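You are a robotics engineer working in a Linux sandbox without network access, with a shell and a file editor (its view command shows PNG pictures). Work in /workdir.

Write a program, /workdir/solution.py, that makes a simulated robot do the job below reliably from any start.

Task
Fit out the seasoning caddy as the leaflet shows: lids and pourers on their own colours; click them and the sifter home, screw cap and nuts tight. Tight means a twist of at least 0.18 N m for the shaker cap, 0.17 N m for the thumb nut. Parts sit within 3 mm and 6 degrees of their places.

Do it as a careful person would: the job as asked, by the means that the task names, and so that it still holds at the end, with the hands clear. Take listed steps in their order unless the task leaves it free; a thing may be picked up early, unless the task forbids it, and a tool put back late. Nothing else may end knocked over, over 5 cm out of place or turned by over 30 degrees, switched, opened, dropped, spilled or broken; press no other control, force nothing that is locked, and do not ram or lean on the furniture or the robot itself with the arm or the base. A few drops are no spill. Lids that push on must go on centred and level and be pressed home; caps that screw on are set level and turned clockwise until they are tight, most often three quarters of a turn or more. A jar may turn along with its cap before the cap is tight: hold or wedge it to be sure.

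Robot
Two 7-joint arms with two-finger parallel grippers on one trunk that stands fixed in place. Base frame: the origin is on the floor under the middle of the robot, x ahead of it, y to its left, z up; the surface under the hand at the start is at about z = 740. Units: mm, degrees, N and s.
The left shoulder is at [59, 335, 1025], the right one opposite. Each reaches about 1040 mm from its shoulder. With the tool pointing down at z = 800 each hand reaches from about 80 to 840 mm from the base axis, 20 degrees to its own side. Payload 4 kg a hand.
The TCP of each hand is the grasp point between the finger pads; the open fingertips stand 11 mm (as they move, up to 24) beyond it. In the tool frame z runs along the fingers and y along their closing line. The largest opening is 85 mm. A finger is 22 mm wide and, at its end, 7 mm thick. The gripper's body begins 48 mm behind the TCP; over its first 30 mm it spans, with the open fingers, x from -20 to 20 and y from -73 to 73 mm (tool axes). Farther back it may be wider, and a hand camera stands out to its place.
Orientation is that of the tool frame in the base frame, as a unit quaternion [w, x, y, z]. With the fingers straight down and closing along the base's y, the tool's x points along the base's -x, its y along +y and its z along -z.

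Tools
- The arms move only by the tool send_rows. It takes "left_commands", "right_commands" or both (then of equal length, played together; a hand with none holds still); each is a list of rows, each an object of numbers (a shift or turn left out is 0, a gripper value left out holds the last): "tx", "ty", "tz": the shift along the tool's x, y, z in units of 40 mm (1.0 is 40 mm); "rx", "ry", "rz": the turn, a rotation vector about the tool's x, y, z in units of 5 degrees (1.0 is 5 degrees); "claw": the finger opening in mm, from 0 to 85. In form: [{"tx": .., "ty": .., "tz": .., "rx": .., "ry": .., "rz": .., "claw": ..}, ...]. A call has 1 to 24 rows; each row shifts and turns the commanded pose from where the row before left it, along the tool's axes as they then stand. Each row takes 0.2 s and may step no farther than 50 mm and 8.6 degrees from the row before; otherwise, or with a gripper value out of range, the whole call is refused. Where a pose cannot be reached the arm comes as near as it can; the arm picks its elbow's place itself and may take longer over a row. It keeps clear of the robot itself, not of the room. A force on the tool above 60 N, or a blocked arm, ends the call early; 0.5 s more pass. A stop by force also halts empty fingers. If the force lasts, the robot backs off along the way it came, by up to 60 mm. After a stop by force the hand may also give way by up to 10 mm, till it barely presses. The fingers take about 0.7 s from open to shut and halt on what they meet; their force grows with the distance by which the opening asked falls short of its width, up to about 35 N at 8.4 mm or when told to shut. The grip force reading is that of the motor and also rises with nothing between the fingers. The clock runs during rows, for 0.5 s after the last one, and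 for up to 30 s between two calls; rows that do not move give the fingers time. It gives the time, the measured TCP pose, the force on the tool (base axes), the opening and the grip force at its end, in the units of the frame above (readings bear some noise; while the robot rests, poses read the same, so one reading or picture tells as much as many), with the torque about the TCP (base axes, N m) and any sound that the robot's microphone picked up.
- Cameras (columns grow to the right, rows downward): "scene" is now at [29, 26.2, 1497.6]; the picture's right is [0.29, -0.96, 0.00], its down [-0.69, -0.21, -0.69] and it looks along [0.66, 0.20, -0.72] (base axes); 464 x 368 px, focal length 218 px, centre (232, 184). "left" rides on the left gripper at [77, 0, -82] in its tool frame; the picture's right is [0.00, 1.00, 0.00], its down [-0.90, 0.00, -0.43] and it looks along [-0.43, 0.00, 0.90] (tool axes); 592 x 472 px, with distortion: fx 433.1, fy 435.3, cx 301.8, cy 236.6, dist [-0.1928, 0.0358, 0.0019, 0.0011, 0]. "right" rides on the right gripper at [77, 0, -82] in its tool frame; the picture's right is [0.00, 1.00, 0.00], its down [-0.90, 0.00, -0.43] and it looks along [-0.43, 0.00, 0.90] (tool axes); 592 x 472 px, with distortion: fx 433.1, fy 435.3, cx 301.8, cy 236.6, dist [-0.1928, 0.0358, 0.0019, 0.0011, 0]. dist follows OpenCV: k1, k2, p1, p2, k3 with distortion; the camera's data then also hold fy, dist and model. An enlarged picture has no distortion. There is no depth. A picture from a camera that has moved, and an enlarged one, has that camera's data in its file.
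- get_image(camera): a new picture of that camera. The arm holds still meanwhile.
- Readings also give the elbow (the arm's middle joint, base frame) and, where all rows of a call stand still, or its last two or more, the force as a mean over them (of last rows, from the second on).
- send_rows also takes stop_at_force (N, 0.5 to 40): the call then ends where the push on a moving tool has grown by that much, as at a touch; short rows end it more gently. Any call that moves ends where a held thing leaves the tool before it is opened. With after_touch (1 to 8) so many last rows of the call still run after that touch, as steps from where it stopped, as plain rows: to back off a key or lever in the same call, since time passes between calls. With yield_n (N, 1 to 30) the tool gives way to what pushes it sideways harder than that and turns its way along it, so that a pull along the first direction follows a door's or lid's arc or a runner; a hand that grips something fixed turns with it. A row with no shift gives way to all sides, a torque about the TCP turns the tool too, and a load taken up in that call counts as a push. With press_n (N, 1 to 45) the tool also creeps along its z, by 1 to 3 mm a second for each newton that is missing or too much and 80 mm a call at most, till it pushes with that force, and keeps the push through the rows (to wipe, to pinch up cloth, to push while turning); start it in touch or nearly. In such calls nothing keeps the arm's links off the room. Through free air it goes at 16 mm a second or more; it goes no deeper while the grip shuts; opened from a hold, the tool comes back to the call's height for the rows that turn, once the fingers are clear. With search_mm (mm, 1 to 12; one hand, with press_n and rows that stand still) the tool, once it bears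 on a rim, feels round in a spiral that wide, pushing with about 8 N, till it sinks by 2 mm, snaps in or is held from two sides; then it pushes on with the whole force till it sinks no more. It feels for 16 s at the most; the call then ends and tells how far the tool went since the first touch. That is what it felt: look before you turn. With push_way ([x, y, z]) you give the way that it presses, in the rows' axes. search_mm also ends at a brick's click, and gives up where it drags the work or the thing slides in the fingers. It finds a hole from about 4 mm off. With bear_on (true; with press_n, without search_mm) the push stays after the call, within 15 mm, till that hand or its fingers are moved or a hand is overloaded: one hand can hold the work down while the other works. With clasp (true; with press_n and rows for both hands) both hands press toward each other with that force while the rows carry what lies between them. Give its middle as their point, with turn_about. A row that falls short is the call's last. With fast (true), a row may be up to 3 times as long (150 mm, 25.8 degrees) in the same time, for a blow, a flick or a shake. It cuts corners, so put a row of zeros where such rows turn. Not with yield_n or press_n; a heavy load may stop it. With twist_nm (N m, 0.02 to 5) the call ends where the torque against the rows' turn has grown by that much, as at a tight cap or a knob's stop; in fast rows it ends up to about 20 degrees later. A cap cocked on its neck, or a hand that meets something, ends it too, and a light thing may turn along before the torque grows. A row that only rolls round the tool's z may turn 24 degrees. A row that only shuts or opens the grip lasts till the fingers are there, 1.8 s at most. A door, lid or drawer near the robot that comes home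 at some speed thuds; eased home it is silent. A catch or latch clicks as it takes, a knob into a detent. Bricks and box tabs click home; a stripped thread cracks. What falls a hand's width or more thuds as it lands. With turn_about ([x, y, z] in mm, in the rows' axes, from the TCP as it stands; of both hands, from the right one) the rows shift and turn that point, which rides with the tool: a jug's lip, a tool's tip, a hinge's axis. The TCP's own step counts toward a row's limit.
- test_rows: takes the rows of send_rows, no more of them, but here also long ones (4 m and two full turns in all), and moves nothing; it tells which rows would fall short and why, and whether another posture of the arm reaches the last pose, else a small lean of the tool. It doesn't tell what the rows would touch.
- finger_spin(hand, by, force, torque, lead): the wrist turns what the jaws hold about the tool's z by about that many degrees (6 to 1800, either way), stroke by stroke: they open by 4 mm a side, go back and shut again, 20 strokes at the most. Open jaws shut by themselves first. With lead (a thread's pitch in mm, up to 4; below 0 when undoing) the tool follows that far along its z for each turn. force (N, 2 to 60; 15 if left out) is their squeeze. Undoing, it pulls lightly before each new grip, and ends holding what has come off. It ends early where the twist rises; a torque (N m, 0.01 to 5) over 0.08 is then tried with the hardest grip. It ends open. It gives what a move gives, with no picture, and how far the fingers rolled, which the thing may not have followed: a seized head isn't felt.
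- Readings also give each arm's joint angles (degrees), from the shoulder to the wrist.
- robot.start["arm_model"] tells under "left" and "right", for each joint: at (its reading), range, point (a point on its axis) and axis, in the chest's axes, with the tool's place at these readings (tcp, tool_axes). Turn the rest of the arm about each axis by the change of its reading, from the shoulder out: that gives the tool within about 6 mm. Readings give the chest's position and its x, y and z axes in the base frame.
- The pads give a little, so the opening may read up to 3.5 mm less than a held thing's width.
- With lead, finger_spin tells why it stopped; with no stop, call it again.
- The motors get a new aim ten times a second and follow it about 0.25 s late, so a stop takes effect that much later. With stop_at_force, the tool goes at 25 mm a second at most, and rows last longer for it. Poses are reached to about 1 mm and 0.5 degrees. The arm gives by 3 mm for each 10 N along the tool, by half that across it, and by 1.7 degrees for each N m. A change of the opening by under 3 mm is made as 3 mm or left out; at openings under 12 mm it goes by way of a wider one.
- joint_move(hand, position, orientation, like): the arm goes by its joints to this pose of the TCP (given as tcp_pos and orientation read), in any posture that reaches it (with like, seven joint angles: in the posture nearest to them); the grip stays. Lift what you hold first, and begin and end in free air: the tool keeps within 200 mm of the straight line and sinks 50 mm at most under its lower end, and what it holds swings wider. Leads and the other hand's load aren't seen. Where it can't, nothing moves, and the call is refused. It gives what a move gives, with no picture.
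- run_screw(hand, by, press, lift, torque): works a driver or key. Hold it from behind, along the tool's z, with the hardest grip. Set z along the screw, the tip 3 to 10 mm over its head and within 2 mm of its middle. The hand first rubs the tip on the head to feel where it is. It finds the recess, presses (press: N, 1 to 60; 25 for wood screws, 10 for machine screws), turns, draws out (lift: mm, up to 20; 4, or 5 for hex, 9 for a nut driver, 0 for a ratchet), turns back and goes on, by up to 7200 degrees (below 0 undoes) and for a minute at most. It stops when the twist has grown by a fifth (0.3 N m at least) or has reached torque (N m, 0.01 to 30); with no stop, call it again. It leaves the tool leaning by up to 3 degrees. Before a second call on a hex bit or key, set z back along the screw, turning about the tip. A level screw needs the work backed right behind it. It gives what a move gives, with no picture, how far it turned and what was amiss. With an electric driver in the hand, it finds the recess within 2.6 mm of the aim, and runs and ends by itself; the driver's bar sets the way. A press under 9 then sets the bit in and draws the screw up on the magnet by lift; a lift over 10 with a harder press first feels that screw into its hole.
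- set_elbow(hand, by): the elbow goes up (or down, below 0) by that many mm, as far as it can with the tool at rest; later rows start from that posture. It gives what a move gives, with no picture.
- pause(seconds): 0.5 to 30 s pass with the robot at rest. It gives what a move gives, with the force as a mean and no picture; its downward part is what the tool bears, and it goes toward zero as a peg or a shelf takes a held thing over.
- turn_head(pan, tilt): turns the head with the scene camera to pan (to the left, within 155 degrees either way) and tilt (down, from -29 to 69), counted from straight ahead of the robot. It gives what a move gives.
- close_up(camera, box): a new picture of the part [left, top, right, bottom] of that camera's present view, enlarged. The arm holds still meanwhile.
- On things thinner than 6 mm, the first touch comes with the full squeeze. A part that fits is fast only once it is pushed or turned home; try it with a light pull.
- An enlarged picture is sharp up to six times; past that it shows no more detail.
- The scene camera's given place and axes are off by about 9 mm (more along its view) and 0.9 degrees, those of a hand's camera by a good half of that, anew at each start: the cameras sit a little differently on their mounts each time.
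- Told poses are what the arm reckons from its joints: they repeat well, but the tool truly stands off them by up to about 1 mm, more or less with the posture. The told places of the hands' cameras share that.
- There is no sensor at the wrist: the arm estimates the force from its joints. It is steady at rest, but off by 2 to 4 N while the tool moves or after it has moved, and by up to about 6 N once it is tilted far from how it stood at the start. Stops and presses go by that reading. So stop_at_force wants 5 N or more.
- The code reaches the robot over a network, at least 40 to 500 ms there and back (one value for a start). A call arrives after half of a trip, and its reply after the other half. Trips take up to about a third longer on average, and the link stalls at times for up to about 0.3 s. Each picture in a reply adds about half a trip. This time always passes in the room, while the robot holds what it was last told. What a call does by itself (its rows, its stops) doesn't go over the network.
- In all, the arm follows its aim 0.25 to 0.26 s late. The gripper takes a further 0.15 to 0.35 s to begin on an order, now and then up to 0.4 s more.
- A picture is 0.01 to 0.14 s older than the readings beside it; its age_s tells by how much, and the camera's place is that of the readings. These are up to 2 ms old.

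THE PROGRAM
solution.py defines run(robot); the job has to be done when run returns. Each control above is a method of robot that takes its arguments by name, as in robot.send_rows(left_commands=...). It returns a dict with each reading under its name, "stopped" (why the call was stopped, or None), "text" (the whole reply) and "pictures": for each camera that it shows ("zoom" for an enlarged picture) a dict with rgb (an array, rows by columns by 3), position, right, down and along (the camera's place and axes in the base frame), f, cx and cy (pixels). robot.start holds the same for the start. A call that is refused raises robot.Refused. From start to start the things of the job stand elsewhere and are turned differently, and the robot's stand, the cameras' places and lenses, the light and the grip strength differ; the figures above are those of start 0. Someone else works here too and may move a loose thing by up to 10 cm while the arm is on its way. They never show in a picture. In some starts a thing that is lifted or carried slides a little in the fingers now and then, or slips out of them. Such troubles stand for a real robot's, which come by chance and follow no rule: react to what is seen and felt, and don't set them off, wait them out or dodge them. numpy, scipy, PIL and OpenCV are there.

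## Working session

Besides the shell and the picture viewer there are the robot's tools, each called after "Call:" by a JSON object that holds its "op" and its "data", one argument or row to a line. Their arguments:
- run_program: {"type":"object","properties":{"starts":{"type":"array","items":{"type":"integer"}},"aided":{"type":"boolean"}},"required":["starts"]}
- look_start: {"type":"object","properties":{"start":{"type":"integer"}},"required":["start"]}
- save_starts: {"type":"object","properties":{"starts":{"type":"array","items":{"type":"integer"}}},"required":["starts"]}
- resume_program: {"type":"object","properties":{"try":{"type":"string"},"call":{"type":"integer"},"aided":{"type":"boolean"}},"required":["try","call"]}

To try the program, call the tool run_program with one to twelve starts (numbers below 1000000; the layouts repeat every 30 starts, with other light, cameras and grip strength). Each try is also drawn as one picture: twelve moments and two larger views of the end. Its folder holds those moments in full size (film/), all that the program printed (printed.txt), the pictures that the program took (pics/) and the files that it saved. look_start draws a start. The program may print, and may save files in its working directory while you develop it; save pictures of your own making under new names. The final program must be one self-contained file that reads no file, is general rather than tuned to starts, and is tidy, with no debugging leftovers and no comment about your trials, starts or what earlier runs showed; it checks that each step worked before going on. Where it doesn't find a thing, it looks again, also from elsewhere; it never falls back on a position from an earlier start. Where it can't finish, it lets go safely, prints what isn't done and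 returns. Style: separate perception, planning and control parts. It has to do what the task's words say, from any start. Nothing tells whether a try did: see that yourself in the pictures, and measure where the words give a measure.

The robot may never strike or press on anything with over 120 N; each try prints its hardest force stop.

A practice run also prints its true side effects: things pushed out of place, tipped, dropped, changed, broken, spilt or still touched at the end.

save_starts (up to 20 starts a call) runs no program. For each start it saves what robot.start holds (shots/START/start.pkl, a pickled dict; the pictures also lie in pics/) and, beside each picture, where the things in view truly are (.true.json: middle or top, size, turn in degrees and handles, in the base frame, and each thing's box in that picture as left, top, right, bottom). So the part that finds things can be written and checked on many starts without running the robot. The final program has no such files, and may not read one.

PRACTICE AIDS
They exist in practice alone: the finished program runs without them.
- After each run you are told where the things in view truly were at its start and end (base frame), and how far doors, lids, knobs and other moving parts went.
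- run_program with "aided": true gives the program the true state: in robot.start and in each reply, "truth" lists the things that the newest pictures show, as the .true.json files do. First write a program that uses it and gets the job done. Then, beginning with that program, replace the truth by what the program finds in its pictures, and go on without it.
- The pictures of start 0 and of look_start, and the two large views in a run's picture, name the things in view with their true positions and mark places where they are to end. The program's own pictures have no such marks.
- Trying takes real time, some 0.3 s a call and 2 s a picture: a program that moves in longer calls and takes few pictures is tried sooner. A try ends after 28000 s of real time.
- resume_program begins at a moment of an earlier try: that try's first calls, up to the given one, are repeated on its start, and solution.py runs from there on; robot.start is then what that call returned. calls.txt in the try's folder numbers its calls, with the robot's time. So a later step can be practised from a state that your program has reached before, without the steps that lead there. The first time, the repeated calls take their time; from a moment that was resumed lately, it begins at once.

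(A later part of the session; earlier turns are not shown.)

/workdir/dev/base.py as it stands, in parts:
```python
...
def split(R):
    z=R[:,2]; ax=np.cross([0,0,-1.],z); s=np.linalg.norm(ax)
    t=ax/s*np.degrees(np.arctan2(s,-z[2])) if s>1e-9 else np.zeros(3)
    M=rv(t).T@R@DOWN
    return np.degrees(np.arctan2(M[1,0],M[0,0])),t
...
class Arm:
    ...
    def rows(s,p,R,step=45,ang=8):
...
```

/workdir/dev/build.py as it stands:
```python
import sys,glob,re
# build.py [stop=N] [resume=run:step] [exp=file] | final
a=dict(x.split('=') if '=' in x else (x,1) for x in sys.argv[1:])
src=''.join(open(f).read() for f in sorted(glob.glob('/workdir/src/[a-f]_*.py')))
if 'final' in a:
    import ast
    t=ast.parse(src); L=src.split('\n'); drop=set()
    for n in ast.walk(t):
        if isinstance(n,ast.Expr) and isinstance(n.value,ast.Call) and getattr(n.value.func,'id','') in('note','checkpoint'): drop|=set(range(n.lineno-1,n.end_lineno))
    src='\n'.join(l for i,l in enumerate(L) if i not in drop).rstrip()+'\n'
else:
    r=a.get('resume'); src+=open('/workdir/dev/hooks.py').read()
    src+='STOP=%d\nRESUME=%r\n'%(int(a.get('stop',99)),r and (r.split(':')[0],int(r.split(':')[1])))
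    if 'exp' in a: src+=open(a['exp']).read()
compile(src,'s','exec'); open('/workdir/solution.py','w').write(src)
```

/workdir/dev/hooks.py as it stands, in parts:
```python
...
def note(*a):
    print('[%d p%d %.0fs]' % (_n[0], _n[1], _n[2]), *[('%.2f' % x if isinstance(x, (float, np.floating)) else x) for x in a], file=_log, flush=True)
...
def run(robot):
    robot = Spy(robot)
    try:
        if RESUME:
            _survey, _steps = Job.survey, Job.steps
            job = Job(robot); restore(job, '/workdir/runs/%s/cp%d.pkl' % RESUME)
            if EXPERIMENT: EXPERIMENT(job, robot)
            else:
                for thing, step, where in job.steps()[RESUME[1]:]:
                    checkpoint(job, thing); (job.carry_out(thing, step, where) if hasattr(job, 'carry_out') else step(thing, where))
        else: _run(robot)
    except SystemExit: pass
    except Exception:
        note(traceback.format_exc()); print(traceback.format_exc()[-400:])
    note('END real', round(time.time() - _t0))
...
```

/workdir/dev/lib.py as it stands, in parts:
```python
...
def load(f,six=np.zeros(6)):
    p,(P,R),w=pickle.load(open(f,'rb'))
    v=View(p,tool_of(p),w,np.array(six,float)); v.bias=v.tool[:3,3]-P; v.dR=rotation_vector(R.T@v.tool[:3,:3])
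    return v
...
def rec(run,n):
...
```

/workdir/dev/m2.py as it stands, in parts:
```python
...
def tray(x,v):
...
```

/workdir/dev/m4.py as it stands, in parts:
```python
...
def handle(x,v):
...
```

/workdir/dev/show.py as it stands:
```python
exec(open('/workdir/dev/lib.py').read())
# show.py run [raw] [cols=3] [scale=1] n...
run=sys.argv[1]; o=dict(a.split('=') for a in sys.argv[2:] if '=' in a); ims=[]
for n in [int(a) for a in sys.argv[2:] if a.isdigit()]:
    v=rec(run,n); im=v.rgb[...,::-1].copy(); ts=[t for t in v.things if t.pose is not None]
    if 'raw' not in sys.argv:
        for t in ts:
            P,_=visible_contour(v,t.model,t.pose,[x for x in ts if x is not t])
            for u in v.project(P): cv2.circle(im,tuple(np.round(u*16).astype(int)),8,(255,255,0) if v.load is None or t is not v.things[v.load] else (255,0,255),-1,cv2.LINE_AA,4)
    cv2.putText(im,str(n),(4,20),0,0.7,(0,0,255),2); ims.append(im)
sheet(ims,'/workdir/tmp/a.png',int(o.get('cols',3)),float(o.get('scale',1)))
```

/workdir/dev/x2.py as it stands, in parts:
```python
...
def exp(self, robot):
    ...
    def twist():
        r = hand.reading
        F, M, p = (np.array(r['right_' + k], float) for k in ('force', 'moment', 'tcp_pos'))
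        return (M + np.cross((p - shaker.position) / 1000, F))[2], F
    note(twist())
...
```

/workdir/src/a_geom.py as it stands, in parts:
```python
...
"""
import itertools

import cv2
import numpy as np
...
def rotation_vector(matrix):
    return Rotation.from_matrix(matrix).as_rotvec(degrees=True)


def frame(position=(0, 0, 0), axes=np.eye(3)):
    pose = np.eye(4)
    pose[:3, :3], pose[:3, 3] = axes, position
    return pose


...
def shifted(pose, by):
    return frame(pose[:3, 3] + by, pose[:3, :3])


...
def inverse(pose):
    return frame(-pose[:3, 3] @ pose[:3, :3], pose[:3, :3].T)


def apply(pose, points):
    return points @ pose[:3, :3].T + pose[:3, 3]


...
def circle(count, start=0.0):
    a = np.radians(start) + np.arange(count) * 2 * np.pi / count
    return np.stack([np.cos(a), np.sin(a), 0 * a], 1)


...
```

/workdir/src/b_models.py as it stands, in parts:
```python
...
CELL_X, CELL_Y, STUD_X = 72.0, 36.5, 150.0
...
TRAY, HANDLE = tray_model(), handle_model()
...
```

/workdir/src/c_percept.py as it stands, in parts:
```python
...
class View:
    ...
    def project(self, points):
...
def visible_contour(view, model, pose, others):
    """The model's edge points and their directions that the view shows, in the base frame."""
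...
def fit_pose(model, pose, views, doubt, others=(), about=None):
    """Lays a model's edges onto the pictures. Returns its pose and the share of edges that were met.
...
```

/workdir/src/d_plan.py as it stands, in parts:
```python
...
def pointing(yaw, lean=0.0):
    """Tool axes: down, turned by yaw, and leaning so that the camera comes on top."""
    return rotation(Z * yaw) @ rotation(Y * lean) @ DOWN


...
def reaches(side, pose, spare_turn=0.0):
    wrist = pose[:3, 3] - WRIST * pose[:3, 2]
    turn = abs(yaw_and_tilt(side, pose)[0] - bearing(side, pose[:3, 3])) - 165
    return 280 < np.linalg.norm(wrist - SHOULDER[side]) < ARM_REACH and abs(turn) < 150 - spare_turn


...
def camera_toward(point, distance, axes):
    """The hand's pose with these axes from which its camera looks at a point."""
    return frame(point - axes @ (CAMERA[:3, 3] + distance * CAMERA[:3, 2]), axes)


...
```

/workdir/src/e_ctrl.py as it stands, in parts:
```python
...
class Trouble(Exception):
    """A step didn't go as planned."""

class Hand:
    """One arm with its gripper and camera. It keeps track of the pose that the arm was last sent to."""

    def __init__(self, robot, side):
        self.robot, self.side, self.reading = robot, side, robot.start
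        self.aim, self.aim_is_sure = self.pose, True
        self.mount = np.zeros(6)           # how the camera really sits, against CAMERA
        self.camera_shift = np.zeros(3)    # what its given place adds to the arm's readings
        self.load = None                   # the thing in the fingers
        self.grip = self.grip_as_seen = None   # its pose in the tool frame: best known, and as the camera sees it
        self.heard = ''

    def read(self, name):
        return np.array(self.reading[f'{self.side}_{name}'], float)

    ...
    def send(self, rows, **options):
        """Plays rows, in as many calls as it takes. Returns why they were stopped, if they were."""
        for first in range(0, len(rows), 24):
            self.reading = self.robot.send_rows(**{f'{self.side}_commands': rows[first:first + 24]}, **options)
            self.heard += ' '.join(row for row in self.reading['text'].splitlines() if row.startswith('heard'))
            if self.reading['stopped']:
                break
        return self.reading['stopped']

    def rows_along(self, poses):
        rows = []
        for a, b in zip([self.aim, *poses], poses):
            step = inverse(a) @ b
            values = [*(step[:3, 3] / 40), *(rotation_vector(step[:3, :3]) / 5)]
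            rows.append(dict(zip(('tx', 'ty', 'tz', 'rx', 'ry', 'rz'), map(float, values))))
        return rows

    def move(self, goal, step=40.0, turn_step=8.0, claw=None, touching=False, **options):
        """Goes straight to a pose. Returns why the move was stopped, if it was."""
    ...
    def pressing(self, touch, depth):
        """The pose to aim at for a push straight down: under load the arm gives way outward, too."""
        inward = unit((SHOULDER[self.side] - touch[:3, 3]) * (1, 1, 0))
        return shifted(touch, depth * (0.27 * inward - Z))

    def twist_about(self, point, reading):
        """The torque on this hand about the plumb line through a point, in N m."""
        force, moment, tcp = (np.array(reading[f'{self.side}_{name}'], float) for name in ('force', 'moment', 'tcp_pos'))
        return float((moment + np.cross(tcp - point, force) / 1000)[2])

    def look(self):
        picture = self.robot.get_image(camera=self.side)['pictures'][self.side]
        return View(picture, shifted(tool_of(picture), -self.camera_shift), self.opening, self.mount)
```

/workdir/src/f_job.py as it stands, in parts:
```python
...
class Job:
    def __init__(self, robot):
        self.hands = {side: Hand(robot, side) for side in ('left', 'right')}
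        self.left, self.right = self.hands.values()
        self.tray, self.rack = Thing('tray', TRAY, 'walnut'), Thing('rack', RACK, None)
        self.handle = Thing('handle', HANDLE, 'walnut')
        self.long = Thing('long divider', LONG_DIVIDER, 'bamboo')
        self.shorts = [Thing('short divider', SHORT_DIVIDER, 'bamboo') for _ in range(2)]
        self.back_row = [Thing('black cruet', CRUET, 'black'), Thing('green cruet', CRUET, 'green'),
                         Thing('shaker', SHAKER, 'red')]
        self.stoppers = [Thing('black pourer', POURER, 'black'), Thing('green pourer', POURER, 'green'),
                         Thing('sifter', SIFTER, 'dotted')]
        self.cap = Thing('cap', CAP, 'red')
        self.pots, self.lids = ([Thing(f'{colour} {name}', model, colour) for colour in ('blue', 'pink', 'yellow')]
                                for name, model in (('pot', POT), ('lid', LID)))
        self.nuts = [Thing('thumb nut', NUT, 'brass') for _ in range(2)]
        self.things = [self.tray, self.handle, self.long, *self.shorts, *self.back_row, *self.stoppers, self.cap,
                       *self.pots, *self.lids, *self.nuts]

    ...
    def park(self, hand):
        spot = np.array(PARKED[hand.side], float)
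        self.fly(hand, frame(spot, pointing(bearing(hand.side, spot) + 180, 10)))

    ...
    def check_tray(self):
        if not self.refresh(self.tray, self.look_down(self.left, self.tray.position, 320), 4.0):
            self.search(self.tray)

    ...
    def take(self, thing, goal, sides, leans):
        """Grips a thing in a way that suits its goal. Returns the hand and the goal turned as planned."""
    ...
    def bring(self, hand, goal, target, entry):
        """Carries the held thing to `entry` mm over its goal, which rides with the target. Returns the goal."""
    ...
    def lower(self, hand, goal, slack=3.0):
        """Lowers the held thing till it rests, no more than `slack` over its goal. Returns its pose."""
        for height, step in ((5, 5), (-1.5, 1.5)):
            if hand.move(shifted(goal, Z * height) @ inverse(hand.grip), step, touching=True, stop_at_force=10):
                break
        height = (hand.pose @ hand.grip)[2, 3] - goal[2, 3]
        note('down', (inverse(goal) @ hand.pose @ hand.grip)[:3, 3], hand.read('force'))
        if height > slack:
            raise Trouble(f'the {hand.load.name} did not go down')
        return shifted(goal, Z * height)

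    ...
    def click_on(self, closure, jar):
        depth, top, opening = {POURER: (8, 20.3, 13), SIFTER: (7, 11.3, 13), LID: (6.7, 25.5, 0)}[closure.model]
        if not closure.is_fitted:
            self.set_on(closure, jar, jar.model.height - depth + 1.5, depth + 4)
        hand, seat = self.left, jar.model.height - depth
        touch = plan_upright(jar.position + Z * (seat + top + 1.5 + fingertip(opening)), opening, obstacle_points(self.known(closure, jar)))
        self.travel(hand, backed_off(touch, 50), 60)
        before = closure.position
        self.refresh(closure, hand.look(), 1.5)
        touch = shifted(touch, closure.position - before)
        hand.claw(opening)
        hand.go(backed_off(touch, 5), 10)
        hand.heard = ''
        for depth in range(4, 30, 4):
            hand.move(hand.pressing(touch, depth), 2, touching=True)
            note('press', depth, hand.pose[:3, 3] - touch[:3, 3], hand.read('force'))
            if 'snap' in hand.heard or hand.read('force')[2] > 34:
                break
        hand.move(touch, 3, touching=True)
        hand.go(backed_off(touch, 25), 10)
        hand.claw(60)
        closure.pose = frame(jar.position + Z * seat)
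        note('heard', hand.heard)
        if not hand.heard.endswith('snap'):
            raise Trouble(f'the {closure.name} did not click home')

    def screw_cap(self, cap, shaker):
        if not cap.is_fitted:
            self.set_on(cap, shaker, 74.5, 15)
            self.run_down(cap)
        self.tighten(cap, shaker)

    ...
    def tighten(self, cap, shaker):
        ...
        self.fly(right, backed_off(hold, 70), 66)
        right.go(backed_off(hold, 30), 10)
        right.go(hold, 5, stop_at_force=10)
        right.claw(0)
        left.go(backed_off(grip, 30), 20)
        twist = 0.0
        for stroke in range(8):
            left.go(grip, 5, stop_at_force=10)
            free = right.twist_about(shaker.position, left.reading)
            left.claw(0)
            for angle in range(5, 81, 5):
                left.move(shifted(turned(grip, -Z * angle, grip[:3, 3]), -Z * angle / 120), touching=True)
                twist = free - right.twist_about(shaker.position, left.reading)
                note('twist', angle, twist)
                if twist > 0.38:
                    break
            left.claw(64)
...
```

```bash
cd /workdir; grep -v 'in hand support\|slide\|held' runs/016_start1/log.txt | cut -c1-150 | sed 's/^\[\([0-9]*\) p\([0-9]*\) [0-9]*s\]/\1 p\2/'
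```

```text
172 p49 =========== step 6 black pourer call 172 real 1
172 p49 plan black pourer left [448.49  58.54 772.57] 140.00 [ 0. -0.  0.]
175 p50 found black pourer 0.50 [447.46  59.68 740.  ] 0.00
178 p50 grip 26.10 36.5
179 p51 refresh black pourer [-0.63  0.4   0.  ] 0.00 0.65
182 p52 refresh black cruet [-0.46 -1.25  0.  ] -0.00 0.62
185 p53 miss [ 0.39 -0.36  0.55] [0.45 0.39 0.13]
187 p53 down [ 0.38 -0.44  0.5 ] [-0.7 -0.6  3.8]
192 p54 refresh black pourer [ 0.58 -0.07  0.  ] 0.00 0.68
195 p54 press 4 [-0.54 -0.41 -1.69] [-0.4 -0.9  3.2]
196 p54 press 8 [-0.54 -0.41 -1.89] [-0.3 -0.6  8.1]
197 p54 press 12 [-0.84 -0.31 -1.99] [ 0.1 -1.  12. ]
198 p54   <send_rows> None | heard: snap
198 p54 press 16 [-0.84 -0.11 -3.09] [ 0.1 -0.1 16.8]
201 p54 heard heard: snap
201 p54 =========== step 7 green pourer call 201 real 37
201 p54 plan green pourer left [523.33  -1.1  772.57] 140.00 [ 0. -0.  0.]
203 p55 found green pourer 0.56 [521.99  -0.21 740.  ] 0.00
206 p55 grip 26.10 36.1
207 p56 refresh green pourer [-0.27 -0.68  0.  ] 0.00 0.66
210 p57 refresh green cruet [-0.62 -1.27  0.  ] -0.00 0.59
213 p58 miss [-0.6  -0.22  0.07] [-0.04  0.   -0.12]
215 p58 down [-0.06  0.03 -0.08] [ 0.3 -0.4  2.3]
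220 p59 refresh green pourer [0.13 0.18 0.  ] 0.00 0.69
223 p59 press 4 [-0.66  0.02 -1.79] [-0.6  0.3  5. ]
224 p59 press 8 [-0.76  0.12 -1.89] [-0.6 -0.1  9. ]
225 p59 press 12 [-0.86  0.12 -2.09] [-0.4 -0.1 13.8]
226 p59   <send_rows> None | heard: snap
226 p59 press 16 [-1.26 -0.28 -3.09] [ 1.2 -0.7 16.9]
229 p59 heard heard: snap
229 p59 =========== step 8 sifter call 229 real 70
229 p59 plan sifter left [ 512.14 -160.12  768.29] 130.00 [ 0. -0.  0.]
231 p60 found sifter 0.70 [ 511.09 -159.68  740.  ] 0.00
234 p60 grip 42.50 36.8
235 p61 refresh sifter [-0.38 -0.31  0.  ] 0.00 0.59
238 p62 refresh shaker [-1.07 -0.89  0.  ] 0.00 0.68
241 p63 miss [ 0.34  0.11 -0.29] [-0.25 -0.05  0.02]
243 p63 down [ 0.02 -0.08  1.49] [-1.8  0.1  5.2]
248 p64 refresh sifter [-0.13  0.28  0.  ] 0.00 0.75
251 p64 press 4 [-0.29 -0.07 -0.39] [-1.9  0.9  6.2]
252 p64 press 8 [-0.49 -0.07 -0.49] [-1.3  0.1  9.6]
253 p64 press 12 [-0.69  0.03 -0.69] [-1.3 -0.5 14.6]
254 p64   <send_rows> None | heard: snap
254 p64 press 16 [-0.69  0.33 -1.79] [-2.1 -0.2 18.7]
257 p64 heard heard: snap
257 p64 =========== step 9 cap call 257 real 103
257 p64 plan cap left [779.81 476.66 771.5 ] 190.00 [ 1.74 -9.85  0.  ]
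260 p65 found cap 0.57 [781.08 475.05 740.  ] 0.00
263 p65 grip 51.50 37.2
264 p66 refresh cap [-0.42  0.98  0.  ] 0.00 0.71
268 p67 refresh shaker [-1.2   0.21  0.  ] 0.00 0.77
271 p68 miss [ 0.19 -0.14 -0.29] [ 0.   -0.18 -0.02]
273 p68 down [ 0.53 -0.38 -0.26] [-0.3 -0.2  2.1]
281 p68 spun [-0.72 -1.   -2.25] [-1.1 -0.3 14.4]
290 p68 spun [-0.22 -0.6  -1.55] [-1.2  0.5 14.6]
299 p68 spun [-0.62 -0.5  -0.95] [-1.  -0.1 13.5]
304 p69 refresh cap [ 1.01 -0.21  0.  ] -0.00 0.37
304 p69 hold (-125.00000000000006, array([ 65.53, -45.89,   0.  ]))
313 p69 twist 5 0.18
314 p69 twist 10 0.31
315 p69 twist 15 0.32
316 p69 twist 20 0.41
317 p69 released 0.01
320 p69 =========== step 10 blue pot call 320 real 224
320 p69 plan blue pot left [ 667.53 -209.78  807.77] 140.00 [-16.07 -19.15   0.  ]
323 p70 found blue pot 0.68 [ 669.74 -210.34  740.  ] 0.00
327 p70 grip 55.80 36.5
328 p71 refresh blue pot [-0.31 -0.34  0.  ] 0.00 0.66
332 p72 refresh tray [-0.41 -1.13  0.  ] 0.02 0.80
335 p73 miss [ 0.42  0.21 -0.62] [-0.08  0.01  0.01]
337 p73 down [1.09 0.7  0.38] [ 0.1 -0.7  4.9]
341 p74 refresh tray [0.02 0.16 0.  ] 0.00 0.80
341 p74 refresh blue pot [1.15 0.53 0.  ] -0.00 0.73
341 p74 placed [-0.3   1.16  0.  ]
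341 p74 =========== step 11 pink pot call 341 real 257
341 p74 plan pink pot left [675.53 -30.73 806.61] 150.00 [-5.   -8.66  0.  ]
343 p75 found pink pot 0.63 [676.75 -32.17 740.  ] 0.00
346 p75 grip 55.00 36.1
347 p76 refresh pink pot [-0.38  0.22  0.  ] 0.00 0.52
351 p77 refresh tray [-0.15  0.07  0.  ] 0.02 0.84
354 p78 miss [-0.23  0.18 -0.32] [ 0.03 -0.16 -0.24]
356 p78 down [0.8  0.11 0.2 ] [-0.1  0.1  3.4]
360 p79 refresh tray [0.2 0.  0. ] -0.02 0.83
360 p79 refresh pink pot [1.01 0.24 0.  ] -0.00 0.72
360 p79 placed [-0.18  0.82  0.  ]
360 p79 =========== step 12 yellow pot call 360 real 289
360 p79 plan yellow pot right [ 688.19 -116.69  805.88] -160.00 [ 1.71 -4.7   0.  ]
363 p80 found yellow pot 0.48 [ 688.89 -114.35  740.  ] 0.00
366 p80 grip 55.00 36.0
367 p81 refresh yellow pot [0.16 0.56 0.  ] 0.00 0.61
370 p82 refresh tray [0.46 0.59 0.  ] 0.01 0.76
373 p83 miss [-0.75  0.3  -0.37] [-0.05 -0.08  0.09]
375 p83 down [ 0.35  0.03 -0.28] [0.2 0.8 2.8]
379 p84 refresh tray [0.31 0.17 0.  ] -0.00 0.75
379 p84 refresh yellow pot [-0.11  0.09  0.  ] 0.00 0.67
379 p84 placed [ 0.06 -0.42  0.  ]
379 p84 =========== step 13 blue lid call 379 real 321
379 p84 plan blue lid left [ 606.31 -109.4   777.77] 140.00 [-3.21 -3.83  0.  ]
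382 p85 found blue lid 0.61 [ 605.82 -109.67  740.  ] 0.00
385 p85 grip 17.90 36.9
386 p86 refresh blue lid [-0.4  -0.68  0.  ] 0.00 0.64
390 p87 refresh blue pot [-1.31 -0.83  0.  ] -0.00 0.64
393 p88 miss [ 0.62  0.33 -0.02] [-0.17 -0.32 -0.14]
395 p88 down [ 0.55 -0.35  0.76] [-1.5  1.   4.9]
396 p88   <send_rows> None | heard: snap
400 p89 refresh blue lid [ 0.59 -0.15  0.  ] 0.00 0.79
403 p89 press 4 [-0.29 -0.12 -0.32] [-1.9  1.3  7.8]
404 p89 press 8 [-0.59 -0.02 -0.42] [-0.4  0.5 12.5]
405 p89 press 12 [-0.69 -0.12 -0.52] [-1.   1.  19.3]
406 p89 press 16 [-0.69 -0.32 -0.52] [-1.3  1.9 25.9]
407 p89 press 20 [-0.79 -0.32 -0.62] [-1.2  0.9 32.8]
408 p89 press 24 [-0.79 -0.42 -0.72] [-2.   1.4 39.3]
411 p89 heard 
411 p89 Traceback (most recent call last):
  File "solution.py", line 1386, in run
    checkpoint(job, thing); (job.carry_out(thing, step, where) if hasattr(job, 'carry_out') else step(thing, where))
                                                                                                 ~~~~^^^^^^^^^^^^^^
  File "solution.py", line 1238, in click_on
    raise Trouble(f'the {closure.name} did not click home')
<run_path>.Trouble: the blue lid did not click home

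411 p89 END real 369
```

```bash
cd /workdir; cat > dev/sub.py <<'EOF'
def sub(path, a, b, n=1):
    path = '/workdir/' + path
    s = open(path).read(); assert s.count(a) >= 1, (path, a); assert n == 0 or s.count(a) == 1, ('many', path, a)
    open(path, 'w').write(s.replace(a, b))
def between(path, a, b, new):
    path = '/workdir/' + path
    s = open(path).read(); i = s.index(a); j = s.index(b, i) if b else len(s)
    open(path, 'w').write(s[:i] + new + s[j:])
EOF
python3 - <<'EOF'
exec(open('/workdir/dev/sub.py').read())
sub('src/e_ctrl.py', '''class Hand:
''', '''class Link:
    """Passes calls to the robot, and keeps its last reply and the sounds that it has heard."""

    def __init__(self, robot):
        self.robot, self.reading, self.sounds = robot, robot.start, []

    def call(self, control, **arguments):
        try:
            self.reading = getattr(self.robot, control)(**arguments)
        except self.robot.Refused as refusal:
            raise Trouble(f'the robot refused a call: {refusal}') from refusal
        for row in self.reading['text'].splitlines():
            if row.startswith('heard'):
                self.sounds += re.findall('snap|pop|crack|thud', row)
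        return self.reading


class Hand:
''')
sub('src/a_geom.py', 'import itertools\n', 'import itertools\nimport re\n')
sub('src/e_ctrl.py', '''    def __init__(self, robot, side):
        self.robot, self.side, self.reading = robot, side, robot.start
''', '''    def __init__(self, link, side):
        self.link, self.side = link, side
''')
sub('src/e_ctrl.py', "        self.heard = ''\n", "")
sub('src/e_ctrl.py', "np.array(self.reading[f'{self.side}_{name}'], float)", "np.array(self.link.reading[f'{self.side}_{name}'], float)")
between('src/e_ctrl.py', "        for first in range(0, len(rows), 24):", "    def rows_along", '''        for first in range(0, len(rows), 24):
            reply = self.link.call('send_rows', **{f'{self.side}_commands': rows[first:first + 24]}, **options)
            if reply['stopped']:
                break
        return reply['stopped']

''')
between('src/e_ctrl.py', "    def twist_about(", "    def look(", '''    def twist_about(self, point):
        """The torque on this hand about the plumb line through a point, in N m."""
        return float((self.read('moment') + np.cross(self.read('tcp_pos') - point, self.read('force')) / 1000)[2])

''')
sub('src/e_ctrl.py', "self.robot.get_image(camera=self.side)", "self.link.call('get_image', camera=self.side)")
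sub('src/e_ctrl.py', "0.27 * inward", "0.24 * inward")
sub('src/f_job.py', "        self.hands = {side: Hand(robot, side)", "        self.link = Link(robot)\n        self.hands = {side: Hand(self.link, side)")
sub('src/f_job.py', "shaker.position, left.reading)", "shaker.position)", 0)
sub('src/f_job.py', "        if not closure.is_fitted:\n", "        if not closure.is_fitted:\n            self.link.sounds.clear()\n")
sub('src/f_job.py', "        hand.heard = ''\n", "")
sub('src/f_job.py', "            if 'snap' in hand.heard or hand.read('force')[2] > 34:", "            if hand.read('force')[2] > (14 if self.has_clicked() else 34):")
sub('src/f_job.py', "        note('heard', hand.heard)\n        if not hand.heard.endswith('snap'):", "        if not self.has_clicked():")
sub('src/f_job.py', "    def screw_cap(", '''    def has_clicked(self):
        return [sound for sound in self.link.sounds if sound in ('snap', 'pop')][-1:] == ['snap']

    def screw_cap(''')
between('src/f_job.py', "        for height, step in ((5, 5), (-1.5, 1.5)):", "        height = (hand.pose @ hand.grip)", '''        seat = goal @ inverse(hand.grip)
        if not hand.move(shifted(seat, Z * 5), 5, touching=True, stop_at_force=10):
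            hand.move(hand.pressing(seat, 1.5), 1.5, touching=True, stop_at_force=10)
''')
EOF
cat > dev/x3.py <<'EOF'
def fit_handle(self, handle, place):
    self.check_tray()
    hand, goal = self.take(handle, self.tray.pose @ place, ['left'], (0, 10, 20, 30))
    goal = self.bring(hand, goal, self.tray, 20)
    note('MARK call', _n[0]); pickle.dump((goal, hand.grip, hand.aim), open('mark.pkl', 'wb'))
    right = self.right
    for x, way, lean, d in ((1, 45, 60, 260), (1, 100, 55, 260), (1, 0, 55, 260), (-1, 35, 70, 330)):
        stud = apply(self.tray.pose, np.array([x * STUD_X, 0, 48.0]))
        pose = camera_toward(stud, d, pointing(way + 180, lean))
        note(reaches('right', pose), pose[:3, 3], right.move(pose, 45), right.pose[:3, 3] - pose[:3, 3])
        right.look()
    self.park(right)
    raise SystemExit
Job.fit_handle = fit_handle
EOF
python3 dev/build.py resume=016_start1:13 exp=dev/x3.py
```

```text
(no output)
```

Call:
{"op": "resume_program", "data": {
  "try": "016_start1",
  "call": 379
}}

```text
start 1: the program ran to its end; ended at 590 s after 3 calls; force stops 0; side effects: none; picture: runs/017_start1/film.png
truly, at the start (base frame, mm): caddy tray middle [605.0, 224.0, 764.0], turned -87.0 degrees; long divider middle [609.0, 454.0, 767.0], turned 6.0 degrees; short divider middle [605.0, 496.0, 767.0], turned 6.0 degrees; short divider middle [600.0, 538.0, 767.0], turned 6.0 degrees; salt pot middle [671.0, -210.0, 772.0], turned -89.0 degrees; sugar pot middle [677.0, -32.0, 772.0], turned -86.0 degrees; pepper pot middle [689.0, -115.0, 772.0], turned -81.0 degrees; soy cruet middle [789.0, -134.0, 785.0], turned -116.0 degrees; vinegar cruet middle [767.0, -37.0, 785.0], turned -86.0 degrees; chilli shaker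 middle [773.0, -253.0, 780.0], turned -84.0 degrees; carrying handle middle [793.0, 184.0, 801.0], turned -84.0 degrees; pot lid middle [607.0, -109.0, 753.0], turned -85.0 degrees; pot lid middle [588.0, -223.0, 753.0], turned -90.0 degrees; pot lid middle [589.0, -11.0, 753.0], turned -105.0 degrees; pourer middle [448.0, 60.0, 755.0], turned -99.0 degrees; pourer middle [523.0, 0.0, 755.0], turned -71.0 degrees
truly, at the end (base frame, mm): caddy tray middle [609.0, 220.0, 764.0], turned -87.0 degrees; long divider middle [610.0, 220.0, 767.0], turned -86.0 degrees; short divider middle [608.0, 256.0, 767.0], turned 4.0 degrees; short divider middle [613.0, 184.0, 767.0], turned 3.0 degrees; salt pot middle [570.0, 290.0, 778.0], turned -90.0 degrees; sugar pot middle [574.0, 218.0, 778.0], turned -96.0 degrees; pepper pot middle [578.0, 146.0, 778.0], turned -51.0 degrees; soy cruet middle [642.0, 295.0, 791.0], turned -126.0 degrees; vinegar cruet middle [646.0, 222.0, 791.0], turned -96.0 degrees; chilli shaker middle [648.0, 151.0, 786.0], turned -104.0 degrees; carrying handle middle [793.0, 184.0, 801.0], turned -84.0 degrees; pot lid middle [607.0, -109.0, 753.0], turned -85.0 degrees; pot lid middle [588.0, -223.0, 753.0], turned -90.0 degrees; pot lid middle [589.0, -11.0, 753.0], turned -105.0 degrees; shaker cap middle [648.0, 151.0, 825.0], turned -162.0 degrees; leaflet middle [988.0, 119.0, 873.0], turned -97.0 degrees
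                                                                        ^^^^^^^^^^^^
  File "solution.py", line 865, in opening
    return float(self.read('opening'))
                 ~~~~~~~~~^^^^^^^^^^^
  File "solution.py", line 857, in read
    return np.array(self.link.reading[f'{self.side}_{name}'], float)
                    ~~~~~~~~~~~~~~~~~^^^^^^^^^^^^^^^^^^^^^^^
KeyError: 'left_opening'
```

```bash
cd /workdir; cat > dev/lg.sh <<'EOF'
#!/bin/bash
# lg.sh RUN [grep -v pattern]
grep -v "${2:-zzzz}" /workdir/runs/$1/log.txt | sed 's/^\[\([0-9]*\) p\([0-9]*\) [0-9]*s\]/\1 p\2/; s/  */ /g' | cut -c1-${W:-150}
EOF
chmod +x dev/lg.sh; dev/lg.sh 017_start1 'in hand support\|slide\|held\|refresh\|found\|grip'
```

```text
379 p84 =========== step 13 blue lid call 379 real 312
379 p84 plan blue lid left [ 606.31 -109.4 777.77] 140.00 [-3.21 -3.83 0. ]
382 p84 Traceback (most recent call last):
 File "solution.py", line 1404, in run
 checkpoint(job, thing); (job.carry_out(thing, step, where) if hasattr(job, 'carry_out') else step(thing, where))
 ~~~~^^^^^^^^^^^^^^
 File "solution.py", line 1234, in click_on
 self.set_on(closure, jar, jar.model.height - depth + 1.5, depth + 4)
 ~~~~~~~~~~~^^^^^^^^^^^^^^^^^^^^^^^^^^^^^^^^^^^^^^^^^^^^^^^^^^^^^^^^^
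 File "solution.py", line 1225, in set_on
 hand, goal = self.take(closure, frame(jar.position + Z * height), ['left', 'right'], range(0, 45, 5))
 ~~~~~~~~~^^^^^^^^^^^^^^^^^^^^^^^^^^^^^^^^^^^^^^^^^^^^^^^^^^^^^^^^^^^^^^^^^^^^^^^^^^^^^^^
 File "solution.py", line 1095, in take
 view = hand.look()
 File "solution.py", line 1364, in _saving_look
 v = _look(self, *a, **k); _n[1] += 1
 File "solution.py", line 927, in look
 return View(picture, shifted(tool_of(picture), -self.camera_shift), self.opening, self.mount)
 ^^^^^^^^^^^^
 File "solution.py", line 865, in opening
 return float(self.read('opening'))
 ~~~~~~~~~^^^^^^^^^^^
 File "solution.py", line 857, in read
 return np.array(self.link.reading[f'{self.side}_{name}'], float)
 ~~~~~~~~~~~~~~~~~^^^^^^^^^^^^^^^^^^^^^^^
KeyError: 'left_opening'

382 p84 END real 320
```

```bash
cd /workdir; python3 - <<'EOF'
exec(open('/workdir/dev/sub.py').read())
between('src/e_ctrl.py', "class Link:", "class Hand:", '''class Link:
    """Passes calls to the robot, and keeps its latest readings and the sounds that it has heard."""

    def __init__(self, robot):
        self.robot, self.readings, self.sounds = robot, dict(robot.start), []

    def call(self, control, **arguments):
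        try:
            reply = getattr(self.robot, control)(**arguments)
        except self.robot.Refused as refusal:
            raise Trouble(f'the robot refused a call: {refusal}') from refusal
        self.readings.update(reply)
        for row in reply['text'].splitlines():
            if row.startswith('heard'):
                self.sounds += re.findall('snap|pop|crack|thud', row)
        return reply


''')
sub('src/e_ctrl.py', "self.link.reading[", "self.link.readings[")
sub('dev/hooks.py', "print(traceback.format_exc()[-400:])", "print(traceback.format_exc().strip().split('\\n')[-1][:200])")
EOF
python3 dev/build.py resume=016_start1:13 exp=dev/x3.py
```

```text
(no output)
```

Call:
{"op": "resume_program", "data": {
  "try": "016_start1",
  "call": 379
}}

```text
start 1: the program ran to its end; ended at 750 s after 111 calls; force stops 0; side effects: caddy handle is still touched; picture: runs/018_start1/film.png
truly, at the start (base frame, mm): caddy tray middle [605.0, 224.0, 764.0], turned -87.0 degrees; long divider middle [609.0, 454.0, 767.0], turned 6.0 degrees; short divider middle [605.0, 496.0, 767.0], turned 6.0 degrees; short divider middle [600.0, 538.0, 767.0], turned 6.0 degrees; salt pot middle [671.0, -210.0, 772.0], turned -89.0 degrees; sugar pot middle [677.0, -32.0, 772.0], turned -86.0 degrees; pepper pot middle [689.0, -115.0, 772.0], turned -81.0 degrees; soy cruet middle [789.0, -134.0, 785.0], turned -116.0 degrees; vinegar cruet middle [767.0, -37.0, 785.0], turned -86.0 degrees; chilli shaker middle [773.0, -253.0, 780.0], turned -84.0 degrees; carrying handle middle [793.0, 184.0, 801.0], turned -84.0 degrees; pot lid middle [607.0, -109.0, 753.0], turned -85.0 degrees; pot lid middle [588.0, -223.0, 753.0], turned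 -90.0 degrees; pot lid middle [589.0, -11.0, 753.0], turned -105.0 degrees; pourer middle [448.0, 60.0, 755.0], turned -99.0 degrees; pourer middle [523.0, 0.0, 755.0], turned -71.0 degrees
truly, at the end (base frame, mm): caddy tray middle [610.0, 220.0, 764.0], turned -87.0 degrees; long divider middle [610.0, 220.0, 767.0], turned -86.0 degrees; short divider middle [609.0, 256.0, 767.0], turned 4.0 degrees; short divider middle [613.0, 184.0, 767.0], turned 3.0 degrees; salt pot middle [571.0, 290.0, 778.0], turned -89.0 degrees; sugar pot middle [575.0, 217.0, 778.0], turned -96.0 degrees; pepper pot middle [578.0, 145.0, 778.0], turned -51.0 degrees; soy cruet middle [642.0, 294.0, 791.0], turned -126.0 degrees; vinegar cruet middle [646.0, 222.0, 791.0], turned -96.0 degrees; chilli shaker middle [648.0, 151.0, 786.0], turned -104.0 degrees; carrying handle middle [611.0, 219.0, 856.0], turned -86.0 degrees; pot lid middle [571.0, 290.0, 818.0], turned -45.0 degrees; pot lid middle [575.0, 217.0, 818.0], turned -60.0 degrees; pot lid middle [579.0, 145.0, 818.0], turned -95.0 degrees; pourer middle [646.0, 222.0, 843.0], turned -40.0 degrees; shaker cap middle [648.0, 151.0, 825.0], turned -162.0 degrees
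```

```bash
cd /workdir; dev/lg.sh 018_start1 'in hand support\|slide\|held\|refresh\|found\|grip'
```

```text
379 p84 =========== step 13 blue lid call 379 real 1
379 p84 plan blue lid left [ 606.31 -109.4 777.77] 140.00 [-3.21 -3.83 0. ]
393 p88 miss [-0.91 0.09 -0.99] [-0.02 0.03 0.36]
396 p89 miss [-0.16 -0.51 -0.87] [-0.01 0.04 -0.17]
398 p89 down [-0.07 0.21 0.52] [-0.8 -0.2 6.1]
399 p89 <send_rows> None | heard: snap
406 p90 press 4 [-0.36 0.07 -0.32] [-0.2 0.3 7.6]
407 p90 press 8 [-0.26 -0.03 -0.42] [-0.8 0.9 14.5]
410 p90 =========== step 14 pink lid call 410 real 49
410 p90 plan pink lid right [ 585.21 -225.09 778.92] -170.00 [ 2.6 -14.77 0. ]
423 p94 miss [-0.14 0.15 0.41] [ 0.06 -0.22 0.05]
425 p94 down [ 0.79 -0.18 0.74] [-0.6 0.2 1.5]
426 p94 <send_rows> None | heard: snap
434 p95 press 4 [-0.26 -0.33 -0.32] [-0.2 -0.4 7.7]
435 p95 press 8 [ 0.04 -0.43 -0.42] [-1.7 0.1 14.6]
438 p95 =========== step 15 yellow lid call 438 real 91
438 p95 plan yellow lid left [588.93 -11.77 776.91] 150.00 [ 0. -0. 0.]
450 p99 miss [-0.35 0.64 -0.7 ] [ 0.18 -0.1 0.03]
452 p99 down [ 0.05 -0.07 -0.08] [0.3 0.6 3.3]
453 p99 <send_rows> None | heard: snap
460 p100 press 4 [-0.67 -0.05 -0.52] [-1.3 0.4 7.4]
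461 p100 press 8 [-0.67 -0.15 -0.62] [-1.2 0.8 12. ]
462 p100 press 12 [-0.77 -0.15 -0.62] [-1.1 1.8 18.1]
465 p100 =========== step 16 handle call 465 real 128
467 p101 plan handle left [789.63 184.7 861.64] 95.80 [ 2.02 -19.9 0. ]
481 p105 miss [ 0.51 -0.14 1.05] [ 0.04 -0.3 0.25]
481 p105 MARK call 481
482 p105 True [537.11 -11.89 894.59] None [ 0.19 -0.61 0.31]
484 p106 True [636.49 -34.18 904.18] None [-0.39 0.18 0.72]
486 p107 <send_rows> None | right hand out of reach, approached as far as the arm can: row 17 (row 17: the arm would meet the robot's body; short by 9
486 p107 True [513.23 69.25 904.18] None [ 6.67 -5.95 0.12]
488 p108 True [452.67 265.16 922.97] None [ 1.43 -0.66 -1.17]
490 p109 END real 188
```

```bash
cd /workdir; dev/lg.sh 018_start1 | tail -22 | head -16; python3 dev/show.py 018_start1 scale=0.85 103 104 105 106 107 109
```

```text
462 p100 press 12 [-0.77 -0.15 -0.62] [-1.1 1.8 18.1]
465 p100 =========== step 16 handle call 465 real 128
467 p101 refresh tray [-0.68 -0.94 0. ] 0.02 0.82
467 p101 plan handle left [789.63 184.7 861.64] 95.80 [ 2.02 -19.9 0. ]
469 p102 found handle 0.61 [793.03 182.57 740. ] 95.85
472 p102 grip 21.40 36.7
473 p103 refresh handle [0.86 2.27 0. ] 0.06 0.56
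473 p103 in hand support 0.57
473 p103 held [ -1.55 38.56 116.36] seen [ 1.15 -0.12 0.33] [0.06 0.6 0. ]
478 p104 in hand support 0.56
478 p104 slide [1.93 0.14 0.13] [-0.1 0.87 0. ]
478 p104 refresh tray [-0.16 -0.3 0. ] -0.04 0.91
481 p105 in hand support 0.51
481 p105 slide [-0.55 0.11 -0.96] [-0.06 -0.42 0. ]
481 p105 miss [ 0.51 -0.14 1.05] [ 0.04 -0.3 0.25]
481 p105 MARK call 481
```

View /workdir/tmp/a.png

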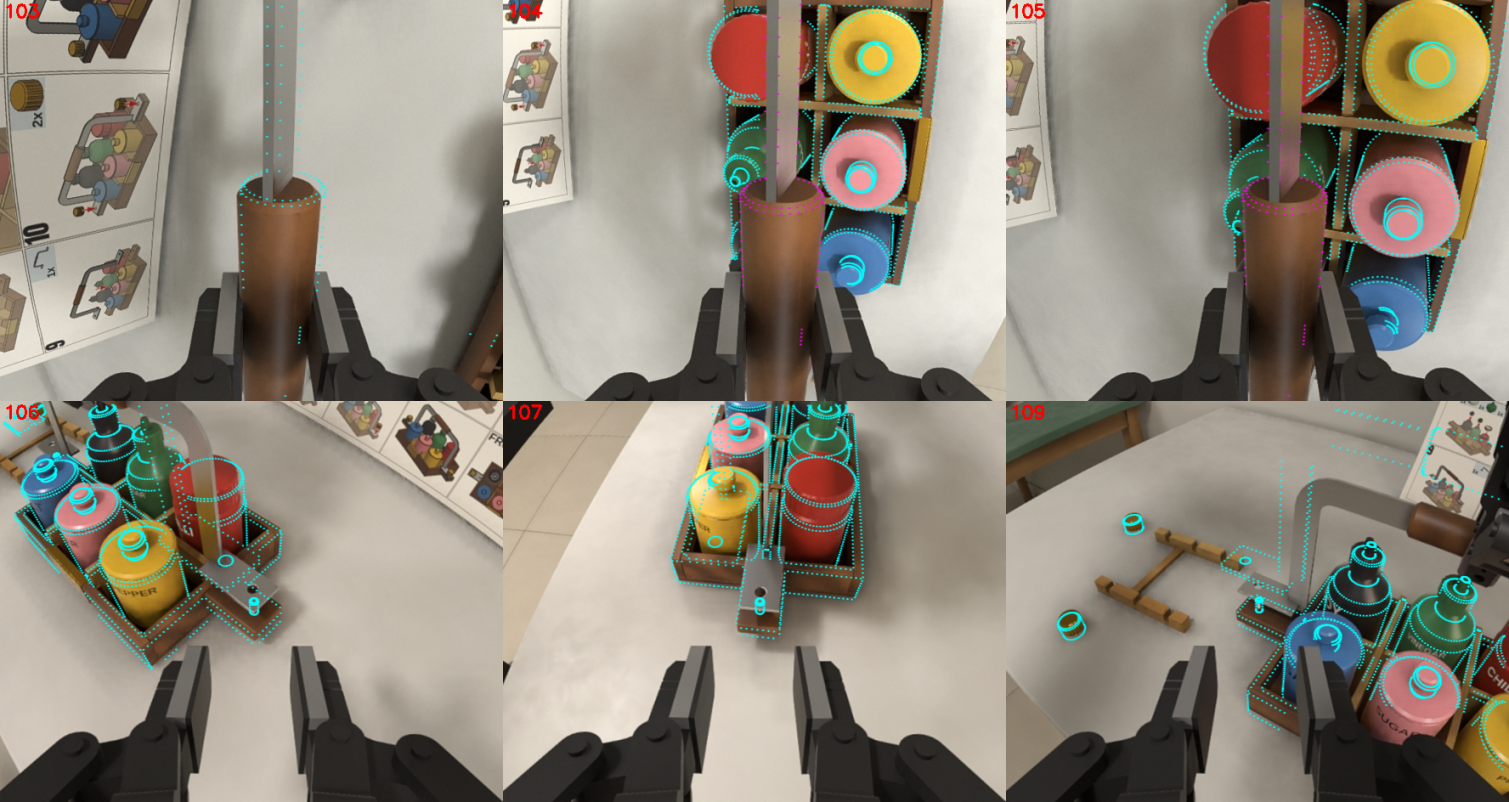

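```bash
cd /workdir; cat > dev/t4.py <<'EOF'
exec(open('/workdir/dev/lib.py').read())
run='018_start1'; goal,grip,aim=pickle.load(open(f'/workdir/runs/{run}/mark.pkl','rb'))
vs=[rec(run,n) for n in (106,107,108,109)]
T=vs[0].things; tray,handle=T[0],T[1]; handle.pose=aim@grip
jars=T[2:18]
for v in vs:
    p,s=fit_pose(TRAY,tray.pose,[v],(1.5,1.5,1.5,.3,.3,.3),jars+[handle])
    e=inverse(tray.pose)@p; print('view',e[:3,3],rotation_vector(e[:3,:3]),round(s,2))
    v.pose=tray.pose@inverse(p)@v.pose; v.tool=tray.pose@inverse(p)@v.tool
for sel in ((0,1,2,3),(0,1,3),(1,2,3),(0,3),(1,3),(2,3),(0,1),(0,),(3,)):
    p,s=fit_pose(HANDLE,handle.pose,[vs[i] for i in sel],(2,2,2,1,1,.7),jars,handle.pose@frame(Z*50))
    e=inverse(tray.pose)@p; print(sel,[apply(e,X*STUD_X*k)-X*STUD_X*k for k in (-1,1)],rotation_vector(e[:3,:3]),round(s,2))
    if len(sel)==4: best=p
ims=[]
for v,k in zip(vs,(1,1,1,-1)):
    im=cv2.resize(v.rgb[...,::-1],None,fx=4,fy=4,interpolation=cv2.INTER_CUBIC)
    for m,p,c,o in ((HANDLE,best,(255,0,255),jars),(TRAY,tray.pose,(255,255,0),jars+[handle])):
        P,_=visible_contour(v,m,p,o)
        for u in v.project(P): cv2.circle(im,tuple(np.round((u*4+1.5)*16).astype(int)),16,c,-1,cv2.LINE_AA,4)
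    u=(v.project(apply(tray.pose,np.array([k*140.,0,50])))*4).astype(int); ims.append(im[u[1]-190:u[1]+190,u[0]-190:u[0]+190])
cv2.imwrite('/workdir/tmp/a.png',np.hstack(ims))
EOF
python3 dev/t4.py
```

```text
view [-2.75  1.87  0.47] [ 0.17 -0.22 -0.03] 0.77
view [-1.82  0.44  0.72] [ 0.23 -0.04 -0.01] 0.81
view [-0.69  1.82 -0.5 ] [-0.16 -0.17  0.04] 0.71
view [-1.46  2.06  1.54] [ 0.1  -0.06 -0.21] 0.8
(0, 1, 2, 3) [array([299.41,   0.11,  52.64]), array([-300.54,   -0.48,   57.79])] [  -1.54   -0.43 -179.88] 0.67
(0, 1, 3) [array([299.89,   0.09,  53.51]), array([-300.08,   -0.61,   57.75])] [  -1.27   -0.4  -179.86] 0.72
(1, 2, 3) [array([299.2 ,  -0.05,  52.76]), array([-300.76,   -0.23,   57.57])] [  -1.44   -0.33 -179.96] 0.67
(0, 3) [array([299.3 ,   0.57,  52.96]), array([-300.67,   -0.41,   57.39])] [  -1.33   -0.68 -179.8 ] 0.7
(1, 3) [array([299.53,   0.08,  53.51]), array([-300.44,   -0.65,   57.78])] [  -1.28   -0.24 -179.85] 0.72
(2, 3) [array([299.57,  -1.12,  54.27]), array([-300.41,   -0.45,   57.76])] [  1.05   0.02 179.87] 0.63
(0, 1) [array([300.27,   0.09,  54.02]), array([-299.72,   -0.58,   57.17])] [  -0.94   -0.33 -179.87] 0.77
(0,) [array([299.66,   0.41,  53.32]), array([-300.32,   -0.54,   56.84])] [  -1.05   -0.69 -179.81] 0.74
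(3,) [array([299.15,   0.82,  52.83]), array([-300.82,   -0.19,   57.15])] [  -1.29   -0.81 -179.8 ] 0.65
```

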